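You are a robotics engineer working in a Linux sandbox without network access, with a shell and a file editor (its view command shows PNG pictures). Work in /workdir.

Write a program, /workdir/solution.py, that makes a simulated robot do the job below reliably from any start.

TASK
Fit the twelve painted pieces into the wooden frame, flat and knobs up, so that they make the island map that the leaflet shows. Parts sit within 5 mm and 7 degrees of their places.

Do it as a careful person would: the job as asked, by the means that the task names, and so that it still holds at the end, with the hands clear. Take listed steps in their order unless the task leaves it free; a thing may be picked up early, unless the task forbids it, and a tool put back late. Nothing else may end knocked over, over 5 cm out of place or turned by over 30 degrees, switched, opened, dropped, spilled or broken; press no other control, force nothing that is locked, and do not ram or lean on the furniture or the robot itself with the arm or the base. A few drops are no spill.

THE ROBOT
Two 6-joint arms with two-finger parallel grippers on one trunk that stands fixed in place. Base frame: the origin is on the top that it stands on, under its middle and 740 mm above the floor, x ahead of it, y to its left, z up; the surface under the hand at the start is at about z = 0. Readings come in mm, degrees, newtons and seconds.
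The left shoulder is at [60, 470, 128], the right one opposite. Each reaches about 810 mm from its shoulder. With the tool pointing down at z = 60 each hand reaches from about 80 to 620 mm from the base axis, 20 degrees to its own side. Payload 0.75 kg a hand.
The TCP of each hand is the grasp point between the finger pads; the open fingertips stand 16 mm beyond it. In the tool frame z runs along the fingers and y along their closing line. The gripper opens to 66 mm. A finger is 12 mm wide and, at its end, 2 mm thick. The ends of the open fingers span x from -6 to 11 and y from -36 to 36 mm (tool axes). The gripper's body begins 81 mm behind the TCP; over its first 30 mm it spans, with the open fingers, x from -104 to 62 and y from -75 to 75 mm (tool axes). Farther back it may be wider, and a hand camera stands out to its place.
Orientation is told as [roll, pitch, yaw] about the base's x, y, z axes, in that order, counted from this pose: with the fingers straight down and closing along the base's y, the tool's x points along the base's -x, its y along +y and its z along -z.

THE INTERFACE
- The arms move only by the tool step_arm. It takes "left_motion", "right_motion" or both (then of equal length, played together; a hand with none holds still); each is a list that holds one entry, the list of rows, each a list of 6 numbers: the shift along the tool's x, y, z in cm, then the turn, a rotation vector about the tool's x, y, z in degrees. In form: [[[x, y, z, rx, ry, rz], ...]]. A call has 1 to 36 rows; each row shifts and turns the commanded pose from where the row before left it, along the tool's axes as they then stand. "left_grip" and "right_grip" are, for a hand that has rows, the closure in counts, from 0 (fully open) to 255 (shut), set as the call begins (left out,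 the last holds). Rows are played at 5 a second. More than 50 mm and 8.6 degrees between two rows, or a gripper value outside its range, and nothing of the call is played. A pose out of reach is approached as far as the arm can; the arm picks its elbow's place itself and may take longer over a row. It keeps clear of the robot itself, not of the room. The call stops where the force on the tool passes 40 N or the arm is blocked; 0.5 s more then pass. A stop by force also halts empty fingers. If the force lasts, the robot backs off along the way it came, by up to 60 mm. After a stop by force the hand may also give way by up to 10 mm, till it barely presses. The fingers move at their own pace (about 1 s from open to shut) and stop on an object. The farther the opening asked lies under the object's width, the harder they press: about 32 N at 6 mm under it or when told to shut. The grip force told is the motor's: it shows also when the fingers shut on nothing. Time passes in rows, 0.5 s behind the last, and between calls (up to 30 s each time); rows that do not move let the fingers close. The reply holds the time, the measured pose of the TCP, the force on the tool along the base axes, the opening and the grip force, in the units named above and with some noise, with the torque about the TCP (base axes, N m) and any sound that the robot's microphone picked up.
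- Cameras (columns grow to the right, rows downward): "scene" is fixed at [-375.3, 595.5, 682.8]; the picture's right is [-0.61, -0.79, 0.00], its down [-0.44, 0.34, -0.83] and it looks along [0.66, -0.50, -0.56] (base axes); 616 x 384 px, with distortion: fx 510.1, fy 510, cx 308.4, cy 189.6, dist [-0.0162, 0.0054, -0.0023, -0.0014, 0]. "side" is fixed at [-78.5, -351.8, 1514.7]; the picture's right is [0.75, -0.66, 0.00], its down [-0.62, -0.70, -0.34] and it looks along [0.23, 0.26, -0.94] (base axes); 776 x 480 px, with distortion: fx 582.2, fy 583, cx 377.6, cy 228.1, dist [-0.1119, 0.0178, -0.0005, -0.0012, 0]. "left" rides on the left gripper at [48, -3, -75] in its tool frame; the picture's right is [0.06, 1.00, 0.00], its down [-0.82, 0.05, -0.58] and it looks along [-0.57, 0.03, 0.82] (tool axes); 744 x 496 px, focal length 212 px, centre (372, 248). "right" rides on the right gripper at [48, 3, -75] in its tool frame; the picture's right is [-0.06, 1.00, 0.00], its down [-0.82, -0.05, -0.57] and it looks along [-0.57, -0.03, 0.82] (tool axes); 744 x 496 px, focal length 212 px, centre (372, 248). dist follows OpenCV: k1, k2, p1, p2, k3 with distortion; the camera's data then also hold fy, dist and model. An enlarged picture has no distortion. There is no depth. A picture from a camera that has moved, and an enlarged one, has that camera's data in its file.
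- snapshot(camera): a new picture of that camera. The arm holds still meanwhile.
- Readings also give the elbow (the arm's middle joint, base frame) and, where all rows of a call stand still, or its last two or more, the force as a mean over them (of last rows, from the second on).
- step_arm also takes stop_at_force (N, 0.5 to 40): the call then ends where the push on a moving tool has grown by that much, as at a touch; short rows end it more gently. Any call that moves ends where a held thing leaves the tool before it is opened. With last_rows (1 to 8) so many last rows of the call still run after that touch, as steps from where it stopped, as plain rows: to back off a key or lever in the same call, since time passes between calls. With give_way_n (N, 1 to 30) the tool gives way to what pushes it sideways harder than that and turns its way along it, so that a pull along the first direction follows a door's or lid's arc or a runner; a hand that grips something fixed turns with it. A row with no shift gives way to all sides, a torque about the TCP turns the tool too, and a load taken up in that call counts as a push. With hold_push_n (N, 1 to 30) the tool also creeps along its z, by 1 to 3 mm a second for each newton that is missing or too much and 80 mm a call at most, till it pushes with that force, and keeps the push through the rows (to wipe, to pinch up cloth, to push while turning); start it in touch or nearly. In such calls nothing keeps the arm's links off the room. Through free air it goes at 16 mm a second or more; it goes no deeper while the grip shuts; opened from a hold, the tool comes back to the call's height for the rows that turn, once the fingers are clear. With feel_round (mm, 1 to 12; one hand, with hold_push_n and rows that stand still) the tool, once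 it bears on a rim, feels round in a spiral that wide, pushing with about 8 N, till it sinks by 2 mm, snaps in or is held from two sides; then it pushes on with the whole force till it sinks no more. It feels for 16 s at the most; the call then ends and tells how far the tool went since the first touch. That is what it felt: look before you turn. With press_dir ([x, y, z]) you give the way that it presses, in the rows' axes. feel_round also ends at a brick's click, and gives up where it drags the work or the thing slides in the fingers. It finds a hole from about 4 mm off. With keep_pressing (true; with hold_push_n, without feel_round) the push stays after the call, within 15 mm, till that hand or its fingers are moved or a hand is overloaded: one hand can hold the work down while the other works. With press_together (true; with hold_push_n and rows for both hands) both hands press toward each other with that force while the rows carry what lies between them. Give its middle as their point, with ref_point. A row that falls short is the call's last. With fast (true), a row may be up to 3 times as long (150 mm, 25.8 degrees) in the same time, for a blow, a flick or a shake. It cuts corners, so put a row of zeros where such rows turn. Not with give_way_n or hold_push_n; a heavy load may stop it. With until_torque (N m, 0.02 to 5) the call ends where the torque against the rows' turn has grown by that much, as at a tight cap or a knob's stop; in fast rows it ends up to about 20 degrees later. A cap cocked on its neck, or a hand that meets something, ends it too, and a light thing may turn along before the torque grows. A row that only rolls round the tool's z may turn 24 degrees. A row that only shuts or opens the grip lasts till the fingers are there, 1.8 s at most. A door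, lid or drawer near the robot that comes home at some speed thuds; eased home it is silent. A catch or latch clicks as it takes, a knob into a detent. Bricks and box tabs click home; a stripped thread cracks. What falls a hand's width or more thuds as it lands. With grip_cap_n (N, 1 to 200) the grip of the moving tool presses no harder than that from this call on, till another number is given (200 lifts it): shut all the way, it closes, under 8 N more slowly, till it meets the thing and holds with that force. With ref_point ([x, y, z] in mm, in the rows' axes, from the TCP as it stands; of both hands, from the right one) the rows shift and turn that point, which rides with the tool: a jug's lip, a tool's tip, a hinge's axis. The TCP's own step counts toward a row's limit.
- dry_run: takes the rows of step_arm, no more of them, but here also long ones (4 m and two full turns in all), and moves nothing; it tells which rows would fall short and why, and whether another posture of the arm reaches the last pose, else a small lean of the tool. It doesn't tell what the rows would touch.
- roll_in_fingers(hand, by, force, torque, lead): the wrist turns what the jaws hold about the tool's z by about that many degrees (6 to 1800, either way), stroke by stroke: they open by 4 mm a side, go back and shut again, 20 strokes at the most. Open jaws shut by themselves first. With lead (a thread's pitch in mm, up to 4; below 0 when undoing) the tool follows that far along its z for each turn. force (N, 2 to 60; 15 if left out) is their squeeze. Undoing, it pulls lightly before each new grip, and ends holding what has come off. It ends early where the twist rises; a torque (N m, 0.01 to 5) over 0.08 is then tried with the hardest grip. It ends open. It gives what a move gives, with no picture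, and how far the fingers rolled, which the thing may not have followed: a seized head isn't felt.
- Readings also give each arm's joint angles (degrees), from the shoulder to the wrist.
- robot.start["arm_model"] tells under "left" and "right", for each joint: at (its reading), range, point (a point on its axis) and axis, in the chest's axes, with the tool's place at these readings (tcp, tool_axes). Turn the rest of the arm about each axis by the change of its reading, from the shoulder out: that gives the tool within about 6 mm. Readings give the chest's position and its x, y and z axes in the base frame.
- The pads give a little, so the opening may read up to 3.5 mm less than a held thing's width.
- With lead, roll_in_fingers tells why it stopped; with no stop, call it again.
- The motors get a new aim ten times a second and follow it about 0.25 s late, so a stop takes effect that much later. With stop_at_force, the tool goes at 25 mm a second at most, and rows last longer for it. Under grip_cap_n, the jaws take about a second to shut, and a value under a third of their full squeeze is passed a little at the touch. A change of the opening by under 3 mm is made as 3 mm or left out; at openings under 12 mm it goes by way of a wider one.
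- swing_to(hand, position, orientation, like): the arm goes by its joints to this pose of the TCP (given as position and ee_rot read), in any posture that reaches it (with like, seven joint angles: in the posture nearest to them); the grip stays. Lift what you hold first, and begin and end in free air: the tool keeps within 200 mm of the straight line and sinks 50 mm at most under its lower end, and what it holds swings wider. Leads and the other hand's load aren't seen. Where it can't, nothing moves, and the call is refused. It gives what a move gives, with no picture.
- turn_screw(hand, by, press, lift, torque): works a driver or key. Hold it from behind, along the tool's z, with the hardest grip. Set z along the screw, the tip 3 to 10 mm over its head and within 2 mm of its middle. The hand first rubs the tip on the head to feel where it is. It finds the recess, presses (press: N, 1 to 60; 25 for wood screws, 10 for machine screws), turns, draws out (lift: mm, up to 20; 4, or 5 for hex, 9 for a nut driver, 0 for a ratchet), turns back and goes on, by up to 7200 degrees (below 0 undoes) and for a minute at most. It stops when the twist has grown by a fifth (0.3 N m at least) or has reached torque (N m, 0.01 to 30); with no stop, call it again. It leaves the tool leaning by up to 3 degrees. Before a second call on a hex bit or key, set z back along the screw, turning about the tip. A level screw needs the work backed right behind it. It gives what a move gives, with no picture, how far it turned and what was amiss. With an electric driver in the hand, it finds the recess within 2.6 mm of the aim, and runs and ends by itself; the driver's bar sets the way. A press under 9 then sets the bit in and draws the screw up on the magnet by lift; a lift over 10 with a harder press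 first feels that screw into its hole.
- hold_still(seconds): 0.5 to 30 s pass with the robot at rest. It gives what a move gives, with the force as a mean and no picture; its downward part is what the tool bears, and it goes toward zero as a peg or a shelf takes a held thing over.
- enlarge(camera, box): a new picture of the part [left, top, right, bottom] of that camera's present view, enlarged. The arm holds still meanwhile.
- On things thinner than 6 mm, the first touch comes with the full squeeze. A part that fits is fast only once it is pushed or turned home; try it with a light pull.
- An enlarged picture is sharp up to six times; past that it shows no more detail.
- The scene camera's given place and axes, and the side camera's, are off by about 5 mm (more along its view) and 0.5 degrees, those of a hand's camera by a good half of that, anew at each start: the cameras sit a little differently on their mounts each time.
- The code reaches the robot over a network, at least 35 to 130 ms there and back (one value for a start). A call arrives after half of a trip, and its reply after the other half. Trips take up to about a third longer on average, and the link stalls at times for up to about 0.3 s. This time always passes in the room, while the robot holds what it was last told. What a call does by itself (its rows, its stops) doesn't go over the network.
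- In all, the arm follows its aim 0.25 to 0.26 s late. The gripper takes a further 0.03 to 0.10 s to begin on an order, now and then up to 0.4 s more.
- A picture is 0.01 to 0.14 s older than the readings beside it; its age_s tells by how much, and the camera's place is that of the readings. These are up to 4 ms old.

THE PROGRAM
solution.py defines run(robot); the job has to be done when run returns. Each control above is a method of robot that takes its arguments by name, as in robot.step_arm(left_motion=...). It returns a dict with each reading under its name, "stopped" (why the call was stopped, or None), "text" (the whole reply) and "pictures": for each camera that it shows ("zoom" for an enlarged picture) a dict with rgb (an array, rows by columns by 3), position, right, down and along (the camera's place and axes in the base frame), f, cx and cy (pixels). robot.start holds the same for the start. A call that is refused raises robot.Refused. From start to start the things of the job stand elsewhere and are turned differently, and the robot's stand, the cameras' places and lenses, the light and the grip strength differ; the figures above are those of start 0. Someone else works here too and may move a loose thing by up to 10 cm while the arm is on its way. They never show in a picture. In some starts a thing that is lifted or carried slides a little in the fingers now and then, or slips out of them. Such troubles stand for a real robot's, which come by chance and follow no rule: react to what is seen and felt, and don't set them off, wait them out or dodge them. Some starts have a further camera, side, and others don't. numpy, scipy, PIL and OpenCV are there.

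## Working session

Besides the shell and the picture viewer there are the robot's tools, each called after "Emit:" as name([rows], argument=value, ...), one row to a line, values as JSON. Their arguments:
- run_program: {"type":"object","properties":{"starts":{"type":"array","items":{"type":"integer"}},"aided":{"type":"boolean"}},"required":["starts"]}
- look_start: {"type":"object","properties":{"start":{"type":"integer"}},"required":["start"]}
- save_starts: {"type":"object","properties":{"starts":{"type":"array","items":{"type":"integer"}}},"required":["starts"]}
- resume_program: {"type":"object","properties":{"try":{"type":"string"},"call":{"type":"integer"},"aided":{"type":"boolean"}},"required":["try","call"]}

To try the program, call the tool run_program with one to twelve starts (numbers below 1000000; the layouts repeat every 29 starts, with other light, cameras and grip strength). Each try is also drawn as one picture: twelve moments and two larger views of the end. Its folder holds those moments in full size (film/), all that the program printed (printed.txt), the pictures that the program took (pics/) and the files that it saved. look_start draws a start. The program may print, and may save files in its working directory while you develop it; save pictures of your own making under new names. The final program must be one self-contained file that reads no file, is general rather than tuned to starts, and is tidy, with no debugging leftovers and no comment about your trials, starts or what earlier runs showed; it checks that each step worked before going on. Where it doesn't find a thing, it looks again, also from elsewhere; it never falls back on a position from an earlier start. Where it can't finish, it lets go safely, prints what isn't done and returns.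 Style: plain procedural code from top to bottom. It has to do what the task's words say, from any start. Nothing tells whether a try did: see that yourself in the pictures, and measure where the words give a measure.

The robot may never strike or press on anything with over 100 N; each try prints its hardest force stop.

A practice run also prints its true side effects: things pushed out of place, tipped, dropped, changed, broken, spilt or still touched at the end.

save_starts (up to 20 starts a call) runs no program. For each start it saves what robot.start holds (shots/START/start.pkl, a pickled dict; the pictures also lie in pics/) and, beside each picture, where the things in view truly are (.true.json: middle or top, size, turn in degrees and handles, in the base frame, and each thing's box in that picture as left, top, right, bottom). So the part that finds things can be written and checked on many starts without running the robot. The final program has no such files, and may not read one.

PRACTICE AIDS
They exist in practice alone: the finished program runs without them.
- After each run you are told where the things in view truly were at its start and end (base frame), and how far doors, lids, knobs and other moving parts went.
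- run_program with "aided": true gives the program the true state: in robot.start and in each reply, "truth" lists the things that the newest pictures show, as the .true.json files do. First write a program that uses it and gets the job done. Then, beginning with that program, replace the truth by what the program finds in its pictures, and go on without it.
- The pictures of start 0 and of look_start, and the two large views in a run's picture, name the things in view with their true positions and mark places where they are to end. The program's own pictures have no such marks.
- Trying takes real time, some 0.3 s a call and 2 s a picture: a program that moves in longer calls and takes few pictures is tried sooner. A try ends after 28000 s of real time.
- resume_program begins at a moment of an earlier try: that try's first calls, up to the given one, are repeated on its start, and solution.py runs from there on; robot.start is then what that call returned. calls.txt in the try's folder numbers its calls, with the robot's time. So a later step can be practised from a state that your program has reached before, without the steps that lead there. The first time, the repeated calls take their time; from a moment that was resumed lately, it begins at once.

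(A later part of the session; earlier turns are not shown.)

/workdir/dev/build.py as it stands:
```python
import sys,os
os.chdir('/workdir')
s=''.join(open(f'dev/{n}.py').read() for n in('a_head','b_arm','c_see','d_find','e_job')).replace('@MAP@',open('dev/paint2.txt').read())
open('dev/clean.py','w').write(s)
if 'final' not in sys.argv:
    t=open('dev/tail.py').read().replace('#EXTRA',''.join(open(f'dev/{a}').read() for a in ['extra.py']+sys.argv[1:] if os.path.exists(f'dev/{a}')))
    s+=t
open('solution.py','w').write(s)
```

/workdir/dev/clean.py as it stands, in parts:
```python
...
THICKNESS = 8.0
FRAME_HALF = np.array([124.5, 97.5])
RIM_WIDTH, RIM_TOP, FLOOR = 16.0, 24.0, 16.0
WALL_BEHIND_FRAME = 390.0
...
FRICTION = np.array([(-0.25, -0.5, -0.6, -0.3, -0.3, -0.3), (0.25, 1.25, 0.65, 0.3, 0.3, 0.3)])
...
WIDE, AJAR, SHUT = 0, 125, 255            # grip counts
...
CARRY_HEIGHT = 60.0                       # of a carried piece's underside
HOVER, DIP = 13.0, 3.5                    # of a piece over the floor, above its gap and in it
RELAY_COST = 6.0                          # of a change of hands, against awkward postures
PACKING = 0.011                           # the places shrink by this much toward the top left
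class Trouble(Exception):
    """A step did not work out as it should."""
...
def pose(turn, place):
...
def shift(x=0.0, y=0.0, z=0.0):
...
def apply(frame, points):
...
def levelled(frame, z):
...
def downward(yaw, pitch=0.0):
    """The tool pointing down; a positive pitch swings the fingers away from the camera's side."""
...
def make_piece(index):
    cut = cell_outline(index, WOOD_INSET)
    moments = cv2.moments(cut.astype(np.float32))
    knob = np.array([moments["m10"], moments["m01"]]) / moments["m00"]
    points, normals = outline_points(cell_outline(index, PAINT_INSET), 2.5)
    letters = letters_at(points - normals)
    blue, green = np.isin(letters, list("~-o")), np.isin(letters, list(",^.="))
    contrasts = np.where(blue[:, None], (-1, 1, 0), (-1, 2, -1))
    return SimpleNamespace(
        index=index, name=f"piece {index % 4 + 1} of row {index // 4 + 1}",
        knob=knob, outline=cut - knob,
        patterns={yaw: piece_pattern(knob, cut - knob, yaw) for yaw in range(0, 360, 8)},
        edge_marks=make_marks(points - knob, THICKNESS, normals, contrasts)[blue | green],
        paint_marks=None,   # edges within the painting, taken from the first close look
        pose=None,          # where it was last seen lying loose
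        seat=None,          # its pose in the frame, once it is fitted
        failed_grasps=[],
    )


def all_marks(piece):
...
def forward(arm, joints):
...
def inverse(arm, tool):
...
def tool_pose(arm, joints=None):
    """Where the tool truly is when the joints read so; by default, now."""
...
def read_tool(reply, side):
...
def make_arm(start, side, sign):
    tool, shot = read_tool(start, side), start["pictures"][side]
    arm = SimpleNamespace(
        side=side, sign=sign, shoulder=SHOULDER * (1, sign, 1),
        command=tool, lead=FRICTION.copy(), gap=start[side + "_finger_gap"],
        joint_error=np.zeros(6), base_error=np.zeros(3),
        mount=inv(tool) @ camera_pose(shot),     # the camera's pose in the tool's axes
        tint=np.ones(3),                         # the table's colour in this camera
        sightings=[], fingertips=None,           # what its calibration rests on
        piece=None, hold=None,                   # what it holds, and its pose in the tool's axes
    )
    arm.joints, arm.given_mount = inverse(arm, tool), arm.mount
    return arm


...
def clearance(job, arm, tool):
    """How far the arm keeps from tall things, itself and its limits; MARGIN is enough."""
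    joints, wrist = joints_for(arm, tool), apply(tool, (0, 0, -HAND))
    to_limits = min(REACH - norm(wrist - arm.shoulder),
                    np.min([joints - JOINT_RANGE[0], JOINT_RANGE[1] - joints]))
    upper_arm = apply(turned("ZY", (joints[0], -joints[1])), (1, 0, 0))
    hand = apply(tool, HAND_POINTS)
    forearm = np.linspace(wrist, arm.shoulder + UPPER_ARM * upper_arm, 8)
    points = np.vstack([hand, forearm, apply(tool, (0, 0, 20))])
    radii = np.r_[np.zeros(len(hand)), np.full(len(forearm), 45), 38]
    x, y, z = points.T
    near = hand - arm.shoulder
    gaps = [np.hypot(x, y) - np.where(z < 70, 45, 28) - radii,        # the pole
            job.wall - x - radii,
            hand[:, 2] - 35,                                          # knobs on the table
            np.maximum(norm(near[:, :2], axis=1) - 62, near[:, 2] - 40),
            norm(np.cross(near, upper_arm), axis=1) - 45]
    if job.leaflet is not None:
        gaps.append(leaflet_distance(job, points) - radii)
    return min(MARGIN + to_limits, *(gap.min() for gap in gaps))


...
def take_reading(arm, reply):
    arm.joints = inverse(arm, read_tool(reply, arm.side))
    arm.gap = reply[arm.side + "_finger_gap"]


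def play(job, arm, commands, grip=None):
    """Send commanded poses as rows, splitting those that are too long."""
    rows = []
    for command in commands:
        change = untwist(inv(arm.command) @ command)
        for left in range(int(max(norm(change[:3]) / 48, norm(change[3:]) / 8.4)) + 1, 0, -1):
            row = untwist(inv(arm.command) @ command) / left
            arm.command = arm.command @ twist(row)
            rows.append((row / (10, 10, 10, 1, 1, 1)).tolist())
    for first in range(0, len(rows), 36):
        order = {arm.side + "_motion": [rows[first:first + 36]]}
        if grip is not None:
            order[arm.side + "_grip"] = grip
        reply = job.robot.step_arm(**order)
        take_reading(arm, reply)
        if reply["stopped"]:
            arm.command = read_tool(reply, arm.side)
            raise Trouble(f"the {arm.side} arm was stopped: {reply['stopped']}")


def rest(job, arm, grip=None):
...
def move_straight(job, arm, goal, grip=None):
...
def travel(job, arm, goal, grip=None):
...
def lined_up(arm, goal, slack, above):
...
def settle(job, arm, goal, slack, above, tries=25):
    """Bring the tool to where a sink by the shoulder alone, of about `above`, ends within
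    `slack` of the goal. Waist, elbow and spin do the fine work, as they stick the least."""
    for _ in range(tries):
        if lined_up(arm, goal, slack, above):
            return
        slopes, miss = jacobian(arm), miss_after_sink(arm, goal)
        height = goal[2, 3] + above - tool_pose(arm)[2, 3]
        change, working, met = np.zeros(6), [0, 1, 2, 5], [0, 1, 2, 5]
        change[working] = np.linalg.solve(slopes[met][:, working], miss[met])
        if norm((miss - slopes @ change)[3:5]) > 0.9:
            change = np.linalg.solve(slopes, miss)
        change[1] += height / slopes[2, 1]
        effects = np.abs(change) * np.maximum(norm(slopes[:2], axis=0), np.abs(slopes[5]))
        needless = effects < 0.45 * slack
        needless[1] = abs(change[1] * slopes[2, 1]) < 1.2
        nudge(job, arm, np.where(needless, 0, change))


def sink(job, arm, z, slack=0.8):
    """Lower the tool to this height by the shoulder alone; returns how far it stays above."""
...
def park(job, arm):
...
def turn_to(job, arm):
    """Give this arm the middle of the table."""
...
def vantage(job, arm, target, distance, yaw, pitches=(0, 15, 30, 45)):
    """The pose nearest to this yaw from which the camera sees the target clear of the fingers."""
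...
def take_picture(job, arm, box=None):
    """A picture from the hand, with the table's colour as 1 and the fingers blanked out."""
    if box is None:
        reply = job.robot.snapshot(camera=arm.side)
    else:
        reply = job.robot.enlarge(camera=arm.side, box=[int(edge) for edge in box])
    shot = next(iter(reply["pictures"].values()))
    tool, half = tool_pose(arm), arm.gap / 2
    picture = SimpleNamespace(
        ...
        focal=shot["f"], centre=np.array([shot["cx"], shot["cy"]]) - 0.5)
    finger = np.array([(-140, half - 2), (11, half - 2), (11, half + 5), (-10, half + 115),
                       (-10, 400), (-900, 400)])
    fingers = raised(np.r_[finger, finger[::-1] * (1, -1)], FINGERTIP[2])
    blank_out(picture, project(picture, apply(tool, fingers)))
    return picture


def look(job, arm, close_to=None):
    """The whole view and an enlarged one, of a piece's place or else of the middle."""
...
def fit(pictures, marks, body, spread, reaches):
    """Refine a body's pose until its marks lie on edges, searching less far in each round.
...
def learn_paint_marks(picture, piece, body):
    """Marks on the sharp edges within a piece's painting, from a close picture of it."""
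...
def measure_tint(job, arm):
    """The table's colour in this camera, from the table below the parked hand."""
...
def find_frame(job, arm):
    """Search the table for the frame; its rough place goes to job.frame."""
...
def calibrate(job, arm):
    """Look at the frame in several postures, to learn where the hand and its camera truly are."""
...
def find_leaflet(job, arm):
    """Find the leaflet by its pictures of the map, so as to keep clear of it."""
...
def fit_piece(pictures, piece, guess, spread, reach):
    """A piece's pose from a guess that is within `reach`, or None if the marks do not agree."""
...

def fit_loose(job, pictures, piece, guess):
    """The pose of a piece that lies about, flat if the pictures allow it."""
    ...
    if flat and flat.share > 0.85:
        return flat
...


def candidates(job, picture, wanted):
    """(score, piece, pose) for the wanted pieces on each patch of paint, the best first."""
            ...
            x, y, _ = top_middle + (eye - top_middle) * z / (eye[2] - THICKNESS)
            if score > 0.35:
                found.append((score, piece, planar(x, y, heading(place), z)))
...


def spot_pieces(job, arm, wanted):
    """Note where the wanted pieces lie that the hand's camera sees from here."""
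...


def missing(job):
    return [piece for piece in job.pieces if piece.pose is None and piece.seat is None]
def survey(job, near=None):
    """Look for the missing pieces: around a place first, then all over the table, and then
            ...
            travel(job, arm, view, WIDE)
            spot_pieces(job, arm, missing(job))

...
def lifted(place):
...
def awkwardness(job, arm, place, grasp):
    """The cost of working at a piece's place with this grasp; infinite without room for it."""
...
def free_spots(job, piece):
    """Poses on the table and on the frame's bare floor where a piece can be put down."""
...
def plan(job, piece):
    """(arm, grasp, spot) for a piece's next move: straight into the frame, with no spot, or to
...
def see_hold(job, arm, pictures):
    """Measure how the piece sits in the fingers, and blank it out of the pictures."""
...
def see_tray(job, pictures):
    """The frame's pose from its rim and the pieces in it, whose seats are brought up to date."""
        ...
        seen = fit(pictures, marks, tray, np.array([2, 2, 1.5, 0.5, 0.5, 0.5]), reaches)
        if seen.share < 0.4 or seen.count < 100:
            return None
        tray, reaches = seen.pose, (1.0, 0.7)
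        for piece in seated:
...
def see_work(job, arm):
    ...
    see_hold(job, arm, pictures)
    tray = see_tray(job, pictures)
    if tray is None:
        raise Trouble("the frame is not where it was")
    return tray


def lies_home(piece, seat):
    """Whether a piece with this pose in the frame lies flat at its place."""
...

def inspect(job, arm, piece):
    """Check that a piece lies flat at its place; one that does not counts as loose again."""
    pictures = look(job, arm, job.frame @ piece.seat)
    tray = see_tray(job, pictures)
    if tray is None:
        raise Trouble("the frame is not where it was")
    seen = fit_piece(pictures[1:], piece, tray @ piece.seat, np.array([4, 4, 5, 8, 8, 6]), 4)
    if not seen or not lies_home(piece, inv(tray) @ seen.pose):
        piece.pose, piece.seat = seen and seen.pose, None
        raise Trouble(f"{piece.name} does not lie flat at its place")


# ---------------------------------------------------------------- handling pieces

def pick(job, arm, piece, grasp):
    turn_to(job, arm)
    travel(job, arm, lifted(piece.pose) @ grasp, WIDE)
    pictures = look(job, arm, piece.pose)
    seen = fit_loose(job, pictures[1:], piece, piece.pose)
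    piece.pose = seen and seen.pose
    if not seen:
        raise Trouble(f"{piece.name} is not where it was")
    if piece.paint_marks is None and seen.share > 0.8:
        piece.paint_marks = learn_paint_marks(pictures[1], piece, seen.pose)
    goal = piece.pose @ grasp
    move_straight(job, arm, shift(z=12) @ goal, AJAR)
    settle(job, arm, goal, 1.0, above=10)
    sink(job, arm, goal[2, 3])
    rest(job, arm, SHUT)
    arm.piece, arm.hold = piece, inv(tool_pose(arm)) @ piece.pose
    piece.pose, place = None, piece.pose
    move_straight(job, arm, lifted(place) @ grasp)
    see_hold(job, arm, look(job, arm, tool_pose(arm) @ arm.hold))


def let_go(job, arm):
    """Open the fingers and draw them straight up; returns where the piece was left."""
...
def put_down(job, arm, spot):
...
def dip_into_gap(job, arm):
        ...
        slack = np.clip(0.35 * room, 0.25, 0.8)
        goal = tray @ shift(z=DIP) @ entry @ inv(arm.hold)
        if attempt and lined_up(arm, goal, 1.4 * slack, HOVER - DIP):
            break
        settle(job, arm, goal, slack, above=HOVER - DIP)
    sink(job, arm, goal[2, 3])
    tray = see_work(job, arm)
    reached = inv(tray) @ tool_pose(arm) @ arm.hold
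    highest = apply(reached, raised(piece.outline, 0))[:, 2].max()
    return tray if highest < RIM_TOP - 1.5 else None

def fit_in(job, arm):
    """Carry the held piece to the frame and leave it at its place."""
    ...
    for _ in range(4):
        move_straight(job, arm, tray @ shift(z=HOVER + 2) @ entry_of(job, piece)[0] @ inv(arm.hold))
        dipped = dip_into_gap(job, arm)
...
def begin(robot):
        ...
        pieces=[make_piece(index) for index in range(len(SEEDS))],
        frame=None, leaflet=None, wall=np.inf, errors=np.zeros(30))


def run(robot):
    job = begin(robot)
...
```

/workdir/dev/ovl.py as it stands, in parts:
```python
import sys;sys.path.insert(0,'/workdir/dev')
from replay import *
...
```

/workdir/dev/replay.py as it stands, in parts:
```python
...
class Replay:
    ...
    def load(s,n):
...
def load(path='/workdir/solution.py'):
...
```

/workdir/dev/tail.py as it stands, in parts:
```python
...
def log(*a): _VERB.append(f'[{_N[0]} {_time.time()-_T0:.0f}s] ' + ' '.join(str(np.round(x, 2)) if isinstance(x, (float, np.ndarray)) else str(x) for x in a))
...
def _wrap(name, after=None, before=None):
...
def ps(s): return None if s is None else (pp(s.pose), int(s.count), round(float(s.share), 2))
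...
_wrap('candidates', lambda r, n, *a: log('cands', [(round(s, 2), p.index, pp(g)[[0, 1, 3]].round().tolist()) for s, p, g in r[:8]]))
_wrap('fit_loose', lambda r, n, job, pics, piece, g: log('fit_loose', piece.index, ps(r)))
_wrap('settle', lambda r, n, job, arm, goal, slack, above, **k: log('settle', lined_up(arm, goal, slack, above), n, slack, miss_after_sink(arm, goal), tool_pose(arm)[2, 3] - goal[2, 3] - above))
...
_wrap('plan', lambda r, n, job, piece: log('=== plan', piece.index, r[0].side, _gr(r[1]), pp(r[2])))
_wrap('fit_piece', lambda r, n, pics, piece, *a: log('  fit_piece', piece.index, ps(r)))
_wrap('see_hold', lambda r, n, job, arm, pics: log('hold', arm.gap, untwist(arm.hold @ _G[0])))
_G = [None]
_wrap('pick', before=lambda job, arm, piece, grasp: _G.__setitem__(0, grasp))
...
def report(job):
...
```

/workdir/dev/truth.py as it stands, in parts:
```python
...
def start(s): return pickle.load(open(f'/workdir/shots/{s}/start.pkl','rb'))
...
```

View /workdir/view/a.png

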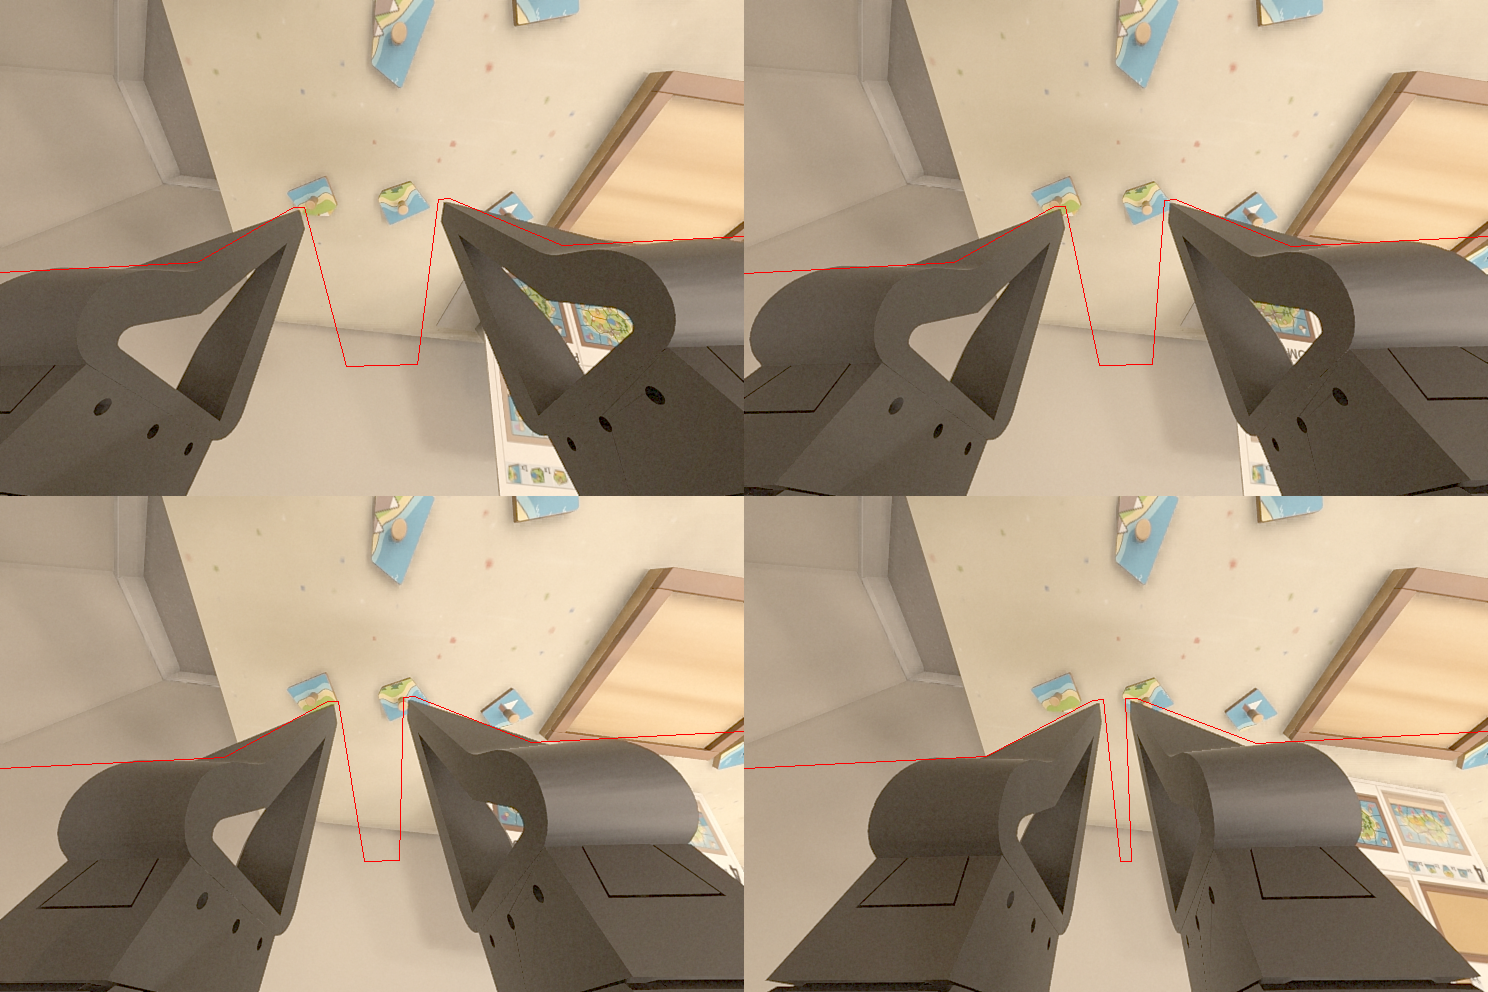

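```bash
cd /workdir && cat > dev/ed.py <<'E'
def sub(name, *pairs):
    p=f'/workdir/dev/{name}.py'; s=open(p).read()
    for old,new in zip(pairs[::2],pairs[1::2]):
        if isinstance(old,tuple):
            i=s.index(old[0]); j=s.index(old[1],i) if old[1] else len(s); s=s[:i]+new+s[j:]
        else:
            assert s.count(old)==1,(name,s.count(old),old); s=s.replace(old,new)
    open(p,'w').write(s)
E
cat > /tmp/e.py <<'E'
import sys;sys.path.insert(0,'/workdir/dev')
from ed import sub
sub('a_head','np.isin(letters, list(",^.="))','np.isin(letters, list(",^="))',
 'RIM_WIDTH, RIM_TOP, FLOOR = 16.0, 24.0, 16.0','RIM_WIDTH, RIM_TOP, FLOOR = 16.0, 23.0, 16.0',
 'HOVER, DIP = 13.0, 3.5                    # of a piece over the floor, above its gap and in it','HOVER, ENTRY, DIP = 13.0, 7.5, 3.5        # of a piece over the floor: above, at and in its gap',
 '        failed_grasps=[],\n','        last_near=None,     # where to look for it first when it is lost\n        failed_grasps=[],\n')
sub('c_see',('    finger = np.array([(-140','    fingers = raised'),'''    inner = half - 2 if arm.piece is None else 0
    finger = np.array([(-140, inner), (9.5, inner), (9.5, half + 3), (-18, 2.2 * half + 58),
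                       (-18, 3000), (-3000, 3000)])
''')
sub('b_arm','            np.maximum(norm(near[:, :2], axis=1) - 62, near[:, 2] - 40),\n',
'''            np.maximum(norm(near[:, :2], axis=1) - 90, near[:, 2] - 10),   # the arm's own base
            np.maximum(norm(near[:, :2], axis=1) - 62, near[:, 2] - 40),
''',
'''    arm.gap = reply[arm.side + "_finger_gap"]
''','''    arm.gap, arm.posture = reply[arm.side + "_finger_gap"], reply[arm.side + "_joint angles"]


def take_command(job, arm):
    """Command the pose at which the tool stands, so that rows count from a known pose."""
    arm.command = forward(arm, arm.joints)
    angles = Rotation.from_matrix((arm.command @ downward(0).T)[:3, :3]).as_euler("xyz", True)
    take_reading(arm, job.robot.swing_to(
        hand=arm.side, position=arm.command[:3, 3].tolist(), orientation=angles.tolist(),
        like=list(arm.posture)))
    arm.halted = False
''',
'''        command=tool, lead=FRICTION.copy(), gap=start[side + "_finger_gap"],
''','''        command=tool, halted=True,               # while halted, the command is only roughly known
        lead=FRICTION.copy(),
''',
'''    arm.joints, arm.given_mount = inverse(arm, tool), arm.mount
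''','''    arm.given_mount = arm.mount
    take_reading(arm, start)
''',
'            arm.command = read_tool(reply, arm.side)\n','            arm.command, arm.halted = read_tool(reply, arm.side), True\n',
'''        if lined_up(arm, goal, slack, above):
            return
''','''        if lined_up(arm, goal, slack, above):
            break
''')
sub('d_find',('def fit_loose','def candidates'),'''def fit_loose(pictures, piece, guess):
    """The pose of a piece that lies about, flat if the pictures allow it, or None."""
    flat = fit_piece(pictures, piece, guess, np.array([8, 8, 6, 0.5, 0.5, 10]), 6)
    if flat and flat.share > 0.88:
        return flat
    leaning = fit_piece(pictures, piece, guess, np.array([8, 8, 12, 15, 15, 10]), 6)
    if leaning and leaning.share > (flat.share + 0.05 if flat else 0.75):
        return leaning
    return flat if flat and flat.share > 0.7 else None


''',
('def spot_pieces','def missing'),'''def spot_pieces(job, arm):
    """Note where the missing pieces lie that the hand's camera sees from here."""
    rest(job, arm)
    tried = []
    for _, piece, guess in candidates(job, take_picture(job, arm), missing(job)):
        known = [whereabouts(job, other)[:2, 3] for other in job.pieces
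                 if other.pose is not None or other.seat is not None]
        if (piece.pose is not None or any(norm(guess[:2, 3] - at) < 14 for at in known)
                or sum(norm(guess[:2, 3] - at) < 30 for at in tried) > 1):
            continue
        tried.append(guess[:2, 3])
        seen = fit_loose(look(job, arm, guess)[1:], piece, guess)
        piece.pose = seen and seen.pose


def whereabouts(job, piece):
    return piece.pose if piece.seat is None else job.frame @ piece.seat


''','spot_pieces(job, arm, missing(job))','spot_pieces(job, arm)','if score > 0.35:','if score > 0.45:')
sub('e_job',
('def inspect','# ---------------------------------------------------------------- handling'),'''def inspect(job, arm, piece):
    """Check that a piece lies flat at its place; one that does not counts as loose again."""
    guess, piece.seat = piece.seat, None
    piece.last_near = (job.frame @ guess)[:2, 3]
    pictures = look(job, arm, job.frame @ guess)
    tray = see_tray(job, pictures)
    seen = fit_piece(pictures[1:], piece, tray @ guess, np.array([4, 4, 5, 8, 8, 6]), 4)
    if seen and lies_home(piece, inv(tray) @ seen.pose):
        flat = fit(pictures[1:], all_marks(piece), tray @ levelled(inv(tray) @ seen.pose, FLOOR),
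                   np.array([2, 2, 0.5, 0.3, 0.3, 2]), (1.5, 1.0, 0.7))
        piece.seat = levelled(inv(tray) @ flat.pose, FLOOR)
    elif seen:
        piece.pose = seen.pose


def review(job):
    """Find the frame anew and inspect every piece in it."""
    turn_to(job, job.arms[0])
    find_frame(job, job.arms[0])
    for arm in job.arms:
        half = [p for p in job.pieces if p.seat is not None and p.knob[0] * arm.sign < 0]
        if half:
            view = vantage(job, arm, apply(job.frame, (-50 * arm.sign, 0, RIM_TOP)), 200, 0)
            if view is None:
                raise Trouble(f"the {arm.side} hand has no view of the frame")
            turn_to(job, arm)
            travel(job, arm, view, WIDE)
        for piece in half:
            inspect(job, arm, piece)


''',
'''        if seen.share < 0.4 or seen.count < 100:
            return None
''','''        if seen.share < 0.4 or seen.count < 100:
            raise Trouble("the frame is not where it was")
''',
'''    tray = see_tray(job, pictures)
    if tray is None:
        raise Trouble("the frame is not where it was")
    return tray
''','''    return see_tray(job, pictures)
''',
('def pick(','def let_go'),'''def pick(job, arm, piece, grasp):
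    turn_to(job, arm)
    travel(job, arm, lifted(piece.pose) @ grasp, WIDE)
    pictures = look(job, arm, piece.pose)
    seen = fit_loose(pictures[1:], piece, piece.pose)
    piece.pose, piece.last_near = None, piece.pose[:2, 3]
    if not seen:
        raise Trouble(f"{piece.name} is not where it was")
    if piece.paint_marks is None:
        piece.paint_marks = learn_paint_marks(pictures[1], piece, seen.pose)
    goal = seen.pose @ grasp
    move_straight(job, arm, shift(z=12) @ goal, AJAR)
    settle(job, arm, goal, 1.0, above=10)
    if not lined_up(arm, goal, 2.5, 10) or sink(job, arm, goal[2, 3]) > 4:
        raise Trouble(f"the {arm.side} hand does not get to {piece.name}")
    rest(job, arm, SHUT)
    arm.piece, arm.hold = piece, inv(tool_pose(arm)) @ seen.pose
    move_straight(job, arm, lifted(seen.pose) @ grasp)
    see_hold(job, arm, look(job, arm, tool_pose(arm) @ arm.hold))


''',
'''        goal = tray @ shift(z=DIP) @ entry @ inv(arm.hold)
        if attempt and lined_up(arm, goal, 1.4 * slack, HOVER - DIP):
            break
        settle(job, arm, goal, slack, above=HOVER - DIP)
    sink(job, arm, goal[2, 3])
''','''        goal = tray @ shift(z=ENTRY) @ entry @ inv(arm.hold)
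        if attempt and lined_up(arm, goal, 1.4 * slack, HOVER - ENTRY):
            break
        settle(job, arm, goal, slack, above=HOVER - ENTRY)
    sink(job, arm, goal[2, 3] - ENTRY + DIP)
''','highest < RIM_TOP - 1.5','highest < FLOOR + THICKNESS - 1.5','shift(z=HOVER + 2) @ entry_of','shift(z=HOVER + 4) @ entry_of',
'''    inspect(job, arm, piece)


# ---------------------------------------------------------------- the job''','''    inspect(job, arm, piece)
    if piece.seat is None:
        raise Trouble(f"{piece.name} does not lie flat at its place")


def free_hand(job, arm):
    """After trouble: lift the hand clear, and put down what it still holds."""
    tool, piece = tool_pose(arm), arm.piece
    if piece is not None and arm.gap < 7:
        piece.last_near, arm.piece, piece = tool[:2, 3], None, None
    if tool[2, 3] < CARRY_HEIGHT + 22:
        move_straight(job, arm, shift(z=CARRY_HEIGHT + 30 - tool[2, 3]) @ tool)
    if arm.halted:
        take_command(job, arm)
    if piece is not None:
        spots = free_spots(job, piece)
        for spot in spots[np.argsort(norm(spots[:, :2, 3] - piece.last_near, axis=1))]:
            if awkwardness(job, arm, spot, inv(arm.hold)) < 3:
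                return put_down(job, arm, spot)
        raise Trouble(f"no spot to put {piece.name} down")


# ---------------------------------------------------------------- the job''',
('def run(',None),'''def get_ready(job):
    """Learn what is not known yet: the arms' errors, the frame's place and the leaflet's."""
    for arm in job.arms:
        park(job, arm)
    for arm in job.arms:
        if len(arm.sightings) < 4:
            measure_tint(job, arm)
            calibrate(job, arm)
    find_leaflet(job, job.arms[1])


def move_piece(job, piece):
    """One move of a piece: into the frame, or to a spot on its way there."""
    arm, grasp, spot = plan(job, piece)
    piece.failed_grasps.append(grasp)
    pick(job, arm, piece, grasp)
    if spot is None:
        fit_in(job, arm)
    else:
        put_down(job, arm, spot)
    piece.failed_grasps.pop()


def fit_all(job):
    """Fit the pieces in the leaflet's order, until a last look shows them all in place."""
    while any(piece.seat is None for piece in job.pieces):
        for lost in missing(job)[:1]:
            survey(job, lost.last_near)
        loose = [piece for piece in job.pieces if piece.pose is not None]
        if not loose:
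            raise Trouble("a piece is nowhere to be seen")
        move_piece(job, loose[0])
        if all(piece.seat is not None for piece in job.pieces):
            review(job)


def run(robot):
    job = begin(robot)
    for _ in range(MOST_TROUBLES):
        try:
            for arm in job.arms:
                free_hand(job, arm)
            if job.ready:
                review(job)
            else:
                get_ready(job)
                job.ready = True
            fit_all(job)
            break
        except (Trouble, robot.Refused) as trouble:
            print(f"Trouble: {trouble}.")
    for arm in job.arms:
        park(job, arm)
    undone = [piece.name for piece in job.pieces if piece.seat is None]
    print("Not fitted: " + ", ".join(undone) if undone else "All twelve pieces lie in place.")
''','errors=np.zeros(30))','errors=np.zeros(30), ready=False)')
sub('a_head','RELAY_COST = 6.0 ','MOST_TROUBLES = 6\nRELAY_COST = 6.0 ')
sub('tail',"lambda r, n, job, pics, piece, g: log('fit_loose'","lambda r, n, pics, piece, g: log('fit_loose'",
"_wrap('fit_piece', lambda r, n, pics, piece, *a: log('  fit_piece', piece.index, ps(r)))\n","_wrap('fit_piece', lambda r, n, pics, piece, *a: log('  fit_piece', piece.index, ps(r)))\n_wrap('survey', lambda r, n, job, *a: report(job))\n")
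E
python3 /tmp/e.py && python3 dev/build.py && python3 - <<'E'
import sys;sys.path.insert(0,'/workdir/dev')
from replay import *
m=load()
print([len(m.make_piece(i).edge_marks) for i in range(12)])
E
```

```text
[162, 144, 127, 155, 167, 173, 115, 134, 177, 169, 171, 162]
```

Emit:
run_program(starts=[0])

```text
start 0: the program ran to its end; ended at 813 s after 894 calls; force stops 0; side effects: none; picture: runs/014_start0/film.png
truly, at the start (base frame, mm): map piece middle [378.0, -249.0, 14.0], turned 56.0 degrees; map piece middle [213.0, 127.0, 14.0], turned -134.0 degrees; map piece middle [212.0, -441.0, 14.0], turned -15.0 degrees; map piece middle [389.0, 131.0, 14.0], turned 35.0 degrees; map piece middle [374.0, -400.0, 14.0], turned -146.0 degrees; map piece middle [200.0, 339.0, 14.0], turned 96.0 degrees; map piece middle [505.0, 339.0, 14.0], turned 92.0 degrees; map piece middle [391.0, -522.0, 14.0], turned -152.0 degrees; map piece middle [126.0, -212.0, 14.0], turned 90.0 degrees; map piece middle [153.0, 248.0, 14.0], turned -76.0 degrees; map piece middle [398.0, 288.0, 14.0], turned -24.0 degrees; map piece middle [170.0, -320.0, 14.0], turned -142.0 degrees; puzzle frame middle [307.0, -60.0, 12.0], turned -90.0 degrees; map puzzle leaflet middle [564.0, -55.0, 133.0], turned -94.0 degrees
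truly, at the end (base frame, mm): map piece middle [363.0, 22.0, 30.0], turned -90.0 degrees; map piece middle [358.0, -26.0, 30.0], turned -90.0 degrees; map piece middle [364.0, -78.0, 30.0], turned -90.0 degrees; map piece middle [359.0, -135.0, 30.0], turned -90.0 degrees; map piece middle [309.0, 24.0, 30.0], turned -90.0 degrees; map piece middle [302.0, -31.0, 30.0], turned -90.0 degrees; map piece middle [323.0, -91.0, 30.0], turned -90.0 degrees; map piece middle [302.0, -140.0, 30.0], turned -90.0 degrees; map piece middle [258.0, 18.0, 30.0], turned -90.0 degrees; map piece middle [252.0, -42.0, 30.0], turned -90.0 degrees; map piece middle [263.0, -87.0, 30.0], turned -90.0 degrees; map piece middle [251.0, -135.0, 30.0], turned -91.0 degrees; model tree middle [287.0, 738.0, 22.0], turned -90.0 degrees; model tree middle [347.0, 738.0, 22.0], turned -90.0 degrees; model tree middle [407.0, 738.0, 22.0], turned -90.0 degrees; castle tower middle [317.0, 800.0, 21.0], turned -90.0 degrees
All twelve pieces lie in place.
```

```bash
cd /workdir && grep -E "=== plan|settle|sink|piece in tray|entry|dipped|CAUGHT|lies_home|TROUBLE|TEXT|end" runs/014_start0/verbose.txt | cut -c1-130 | sed -n '1,400p' | awk '/plan 8/{f=1} f' | head -120; grep seats runs/014_start0/verbose.txt | tail -1
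```

```text
[599 261s] === plan 8 right (-144, 0) None
[606 263s] settle True 2 1.0 [ 0.28 -0.26  0.   -0.04  0.41  0.15] -1.93
[607 263s] sink 1 -1.45 [-1.9, -3.4, 1.2]
[616 269s] piece in tray [ 0.16 -0.75 42.47 -0.06  0.51]
[616 269s] entry [ 0.  -0.2  0.   0.   0. ] 0.71
[620 271s] piece in tray [ 0.86 -0.77 13.93  0.21  0.82]
[620 271s] entry [ 0.  -0.2  0.   0.   0. ] 0.72
[640 277s] settle True 20 0.25 [ 0.03 -0.11  0.    0.21 -0.1   0.06] -1.07
[643 278s] piece in tray [-0.89  0.39 12.22 -0.08  0.27]
[643 278s] entry [ 0.  -0.2  0.   0.   0. ] 0.71
[644 279s] sink 1 -1.24 [-1.2, -3.0, 1.5]
[647 281s] piece in tray [ 2.41 -0.73  0.37 -0.15  1.16]
[647 281s] dipped 30
[652 283s] settle False 5 0.35 [-0.26  0.43  0.    0.15 -0.03  0.03] 0.03
[653 283s] sink 1 0.1 [0.7, 3.4, 9.5]
[659 286s] lies_home 8 True [-0.17  1.42 -0.56  0.04  0.58] packed [-0.35  1.48]
[659 286s] === plan 9 left (-84, 0) None
[666 290s] settle True 1 1.0 [ 0.47 -0.07  0.    0.18 -0.12 -0.8 ] 2.24
[668 290s] sink 2 0.56 [-0.9, 3.0, -0.1]
[677 295s] piece in tray [ 1.13 -1.66 43.88  0.04  0.27]
[677 295s] entry [4.6 0.8 0.  0.  0. ] 1.72
[681 297s] piece in tray [ 3.32  1.97 16.   -0.05  0.56]
[681 297s] entry [4.4 0.8 0.  0.  0. ] 1.72
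[682 298s] settle True 1 0.6 [ 0.58  0.14  0.   -0.91  0.3   0.05] 0.71
[685 299s] piece in tray [ 6.    0.67 14.22 -0.08  0.54]
[685 299s] entry [4.4 0.8 0.  0.  0. ] 1.72
[687 300s] sink 2 -0.25 [0.9, -2.6, 2.4]
[690 302s] piece in tray [ 3.42 -0.23  3.06 -0.18  1.35]
[690 302s] dipped 12
[695 304s] settle False 5 0.35 [ 0.63 -0.69  0.   -0.11  0.21  0.06] -0.7
[697 305s] sink 2 0.37 [1.1, -2.1, 4.5]
[703 307s] lies_home 9 True [-1.09  0.73 -0.59 -0.03  0.53] packed [-0.99  1.54]
[703 308s] === plan 10 left (0, -12) None
[709 310s] settle True 1 1.0 [-0.43 -0.6   0.   -0.19  0.01 -0.23] -0.48
[710 311s] sink 1 0.62 [-5.2, 2.9, -0.2]
[719 315s] piece in tray [-1.03 -2.67 41.3   0.05  0.7 ]
[719 316s] entry [-1.2 -0.6  0.   0.   0. ] 0.11
[723 318s] piece in tray [-2.7  -0.45 12.76 -0.07  0.57]
[723 318s] entry [-1.2 -0.6  0.   0.   0. ] 0.1
[748 326s] settle False 25 0.25 [ 0.72 -1.97  0.   -0.96 -0.06 -0.05] -4.72
[751 328s] piece in tray [-3.21 -1.17  8.12 -0.04  0.98]
[751 328s] entry [-1.  -0.8  0.   0.   0. ] 0.09
[776 336s] settle False 25 0.25 [ 0.91 -0.83  0.   -0.42 -0.36  0.06] -1.6
[779 337s] piece in tray [-0.54 -0.61 12.63  0.1   0.28]
[779 338s] entry [-1.  -0.8  0.   0.   0. ] 0.09
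[781 338s] sink 2 -0.78 [-0.6, 2.7, 1.4]
[784 340s] piece in tray [-1.72 -0.82  2.71  0.11  0.66]
[784 340s] dipped 64
[789 342s] settle False 5 0.35 [-0.7  -0.35  0.   -0.07 -0.12 -0.21] 0.88
[790 342s] sink 1 0.47 [-3.5, 8.2, 2.0]
[796 344s] lies_home 10 True [-1.48  1.5  -0.71  0.07  0.38] packed [-1.53  1.36]
[796 344s] === plan 11 right (-120, 0) None
[804 348s] settle True 2 1.0 [ 0.8  -0.21 -0.    0.02  0.14  0.27] 0.44
[805 348s] sink 1 0.26 [-0.8, -1.2, 2.3]
[814 352s] piece in tray [ 1.46 -1.17 39.92  0.49  0.92]
[814 353s] entry [0. 0. 0. 0. 0.] 0.91
[818 355s] piece in tray [ 0.67  3.32 15.31 -0.17  0.18]
[818 355s] entry [0. 0. 0. 0. 0.] 0.91
[830 359s] settle True 12 0.32 [ 0.06  0.01  0.    0.46  0.22 -0.24] 0.68
[833 360s] piece in tray [-1.65  0.68 13.99  0.2   0.85]
[833 361s] entry [0. 0. 0. 0. 0.] 0.91
[834 361s] sink 1 -0.79 [-0.2, 1.6, 3.3]
[837 363s] piece in tray [ 1.06 -0.88  2.55  0.15  0.11]
[837 363s] dipped 22
[842 366s] settle False 5 0.35 [-0.47  0.49  0.    0.15  0.22 -0.15] -0.26
[843 367s] sink 1 -0.01 [0.0, -0.3, 4.7]
[849 369s] lies_home 11 True [ 0.5   1.1  -0.49 -0.39  0.52] packed [-2.07  1.55]
[858 374s] lies_home 0 True [-0.18 -0.13  1.57  0.15  0.65] packed [-0.28  0.27]
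[861 375s] lies_home 1 True [-0.9   0.32 -0.21  0.06  0.21] packed [-0.84  0.36]
[864 377s] lies_home 4 True [-0.25  0.46  1.51  0.06  0.93] packed [-0.26  0.88]
[867 378s] lies_home 5 True [-0.98  0.95  0.37  0.15  0.33] packed [-0.88  0.96]
[870 379s] lies_home 8 True [-0.22  1.35  1.52  0.02  0.9 ] packed [-0.35  1.48]
[873 380s] lies_home 9 True [-1.13 -0.48  0.05 -0.1   0.28] packed [-0.99  1.54]
[878 383s] lies_home 2 True [-1.58  0.16  0.71 -0.12  0.77] packed [-1.42  0.23]
[881 384s] lies_home 3 True [-1.2   0.31 -0.6   0.    0.35] packed [-2.07  0.32]
[884 385s] lies_home 6 True [-1.08  1.25 -0.3  -0.02  0.62] packed [-1.56  0.75]
[887 386s] lies_home 7 True [ 0.37  1.36 -0.84 -0.04  0.59] packed [-2.12  0.98]
[890 388s] lies_home 10 True [-1.9   1.31 -0.21 -0.14  0.29] packed [-1.53  1.36]
[893 389s] lies_home 11 True [ 0.71  1.29 -0.55 -0.27  0.57] packed [-2.07  1.55]
[894 390s] end sim time 812.9
[893 389s] seats [(0, [-0.5, 0.7, -0.0]), (1, [-0.9, 0.3, -0.2]), (2, [-2.0, 0.3, -0.1]), (3, [-1.0, 0.0, -0.2]), (4, [-0.5, 1.0, -0.4]), (5, [-1.0, 1.2, 0.1]), (6, [-1.1, 1.3, -0.2]), (7, [0.1, 1.4, -0.0]), (8, [-0.1, 1.2, 0.4]), (9, [-1.2, -0.3, -0.1]), (10, [-1.9, 1.4, -0.1]), (11, [0.6, 1.3, -0.3])]
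```

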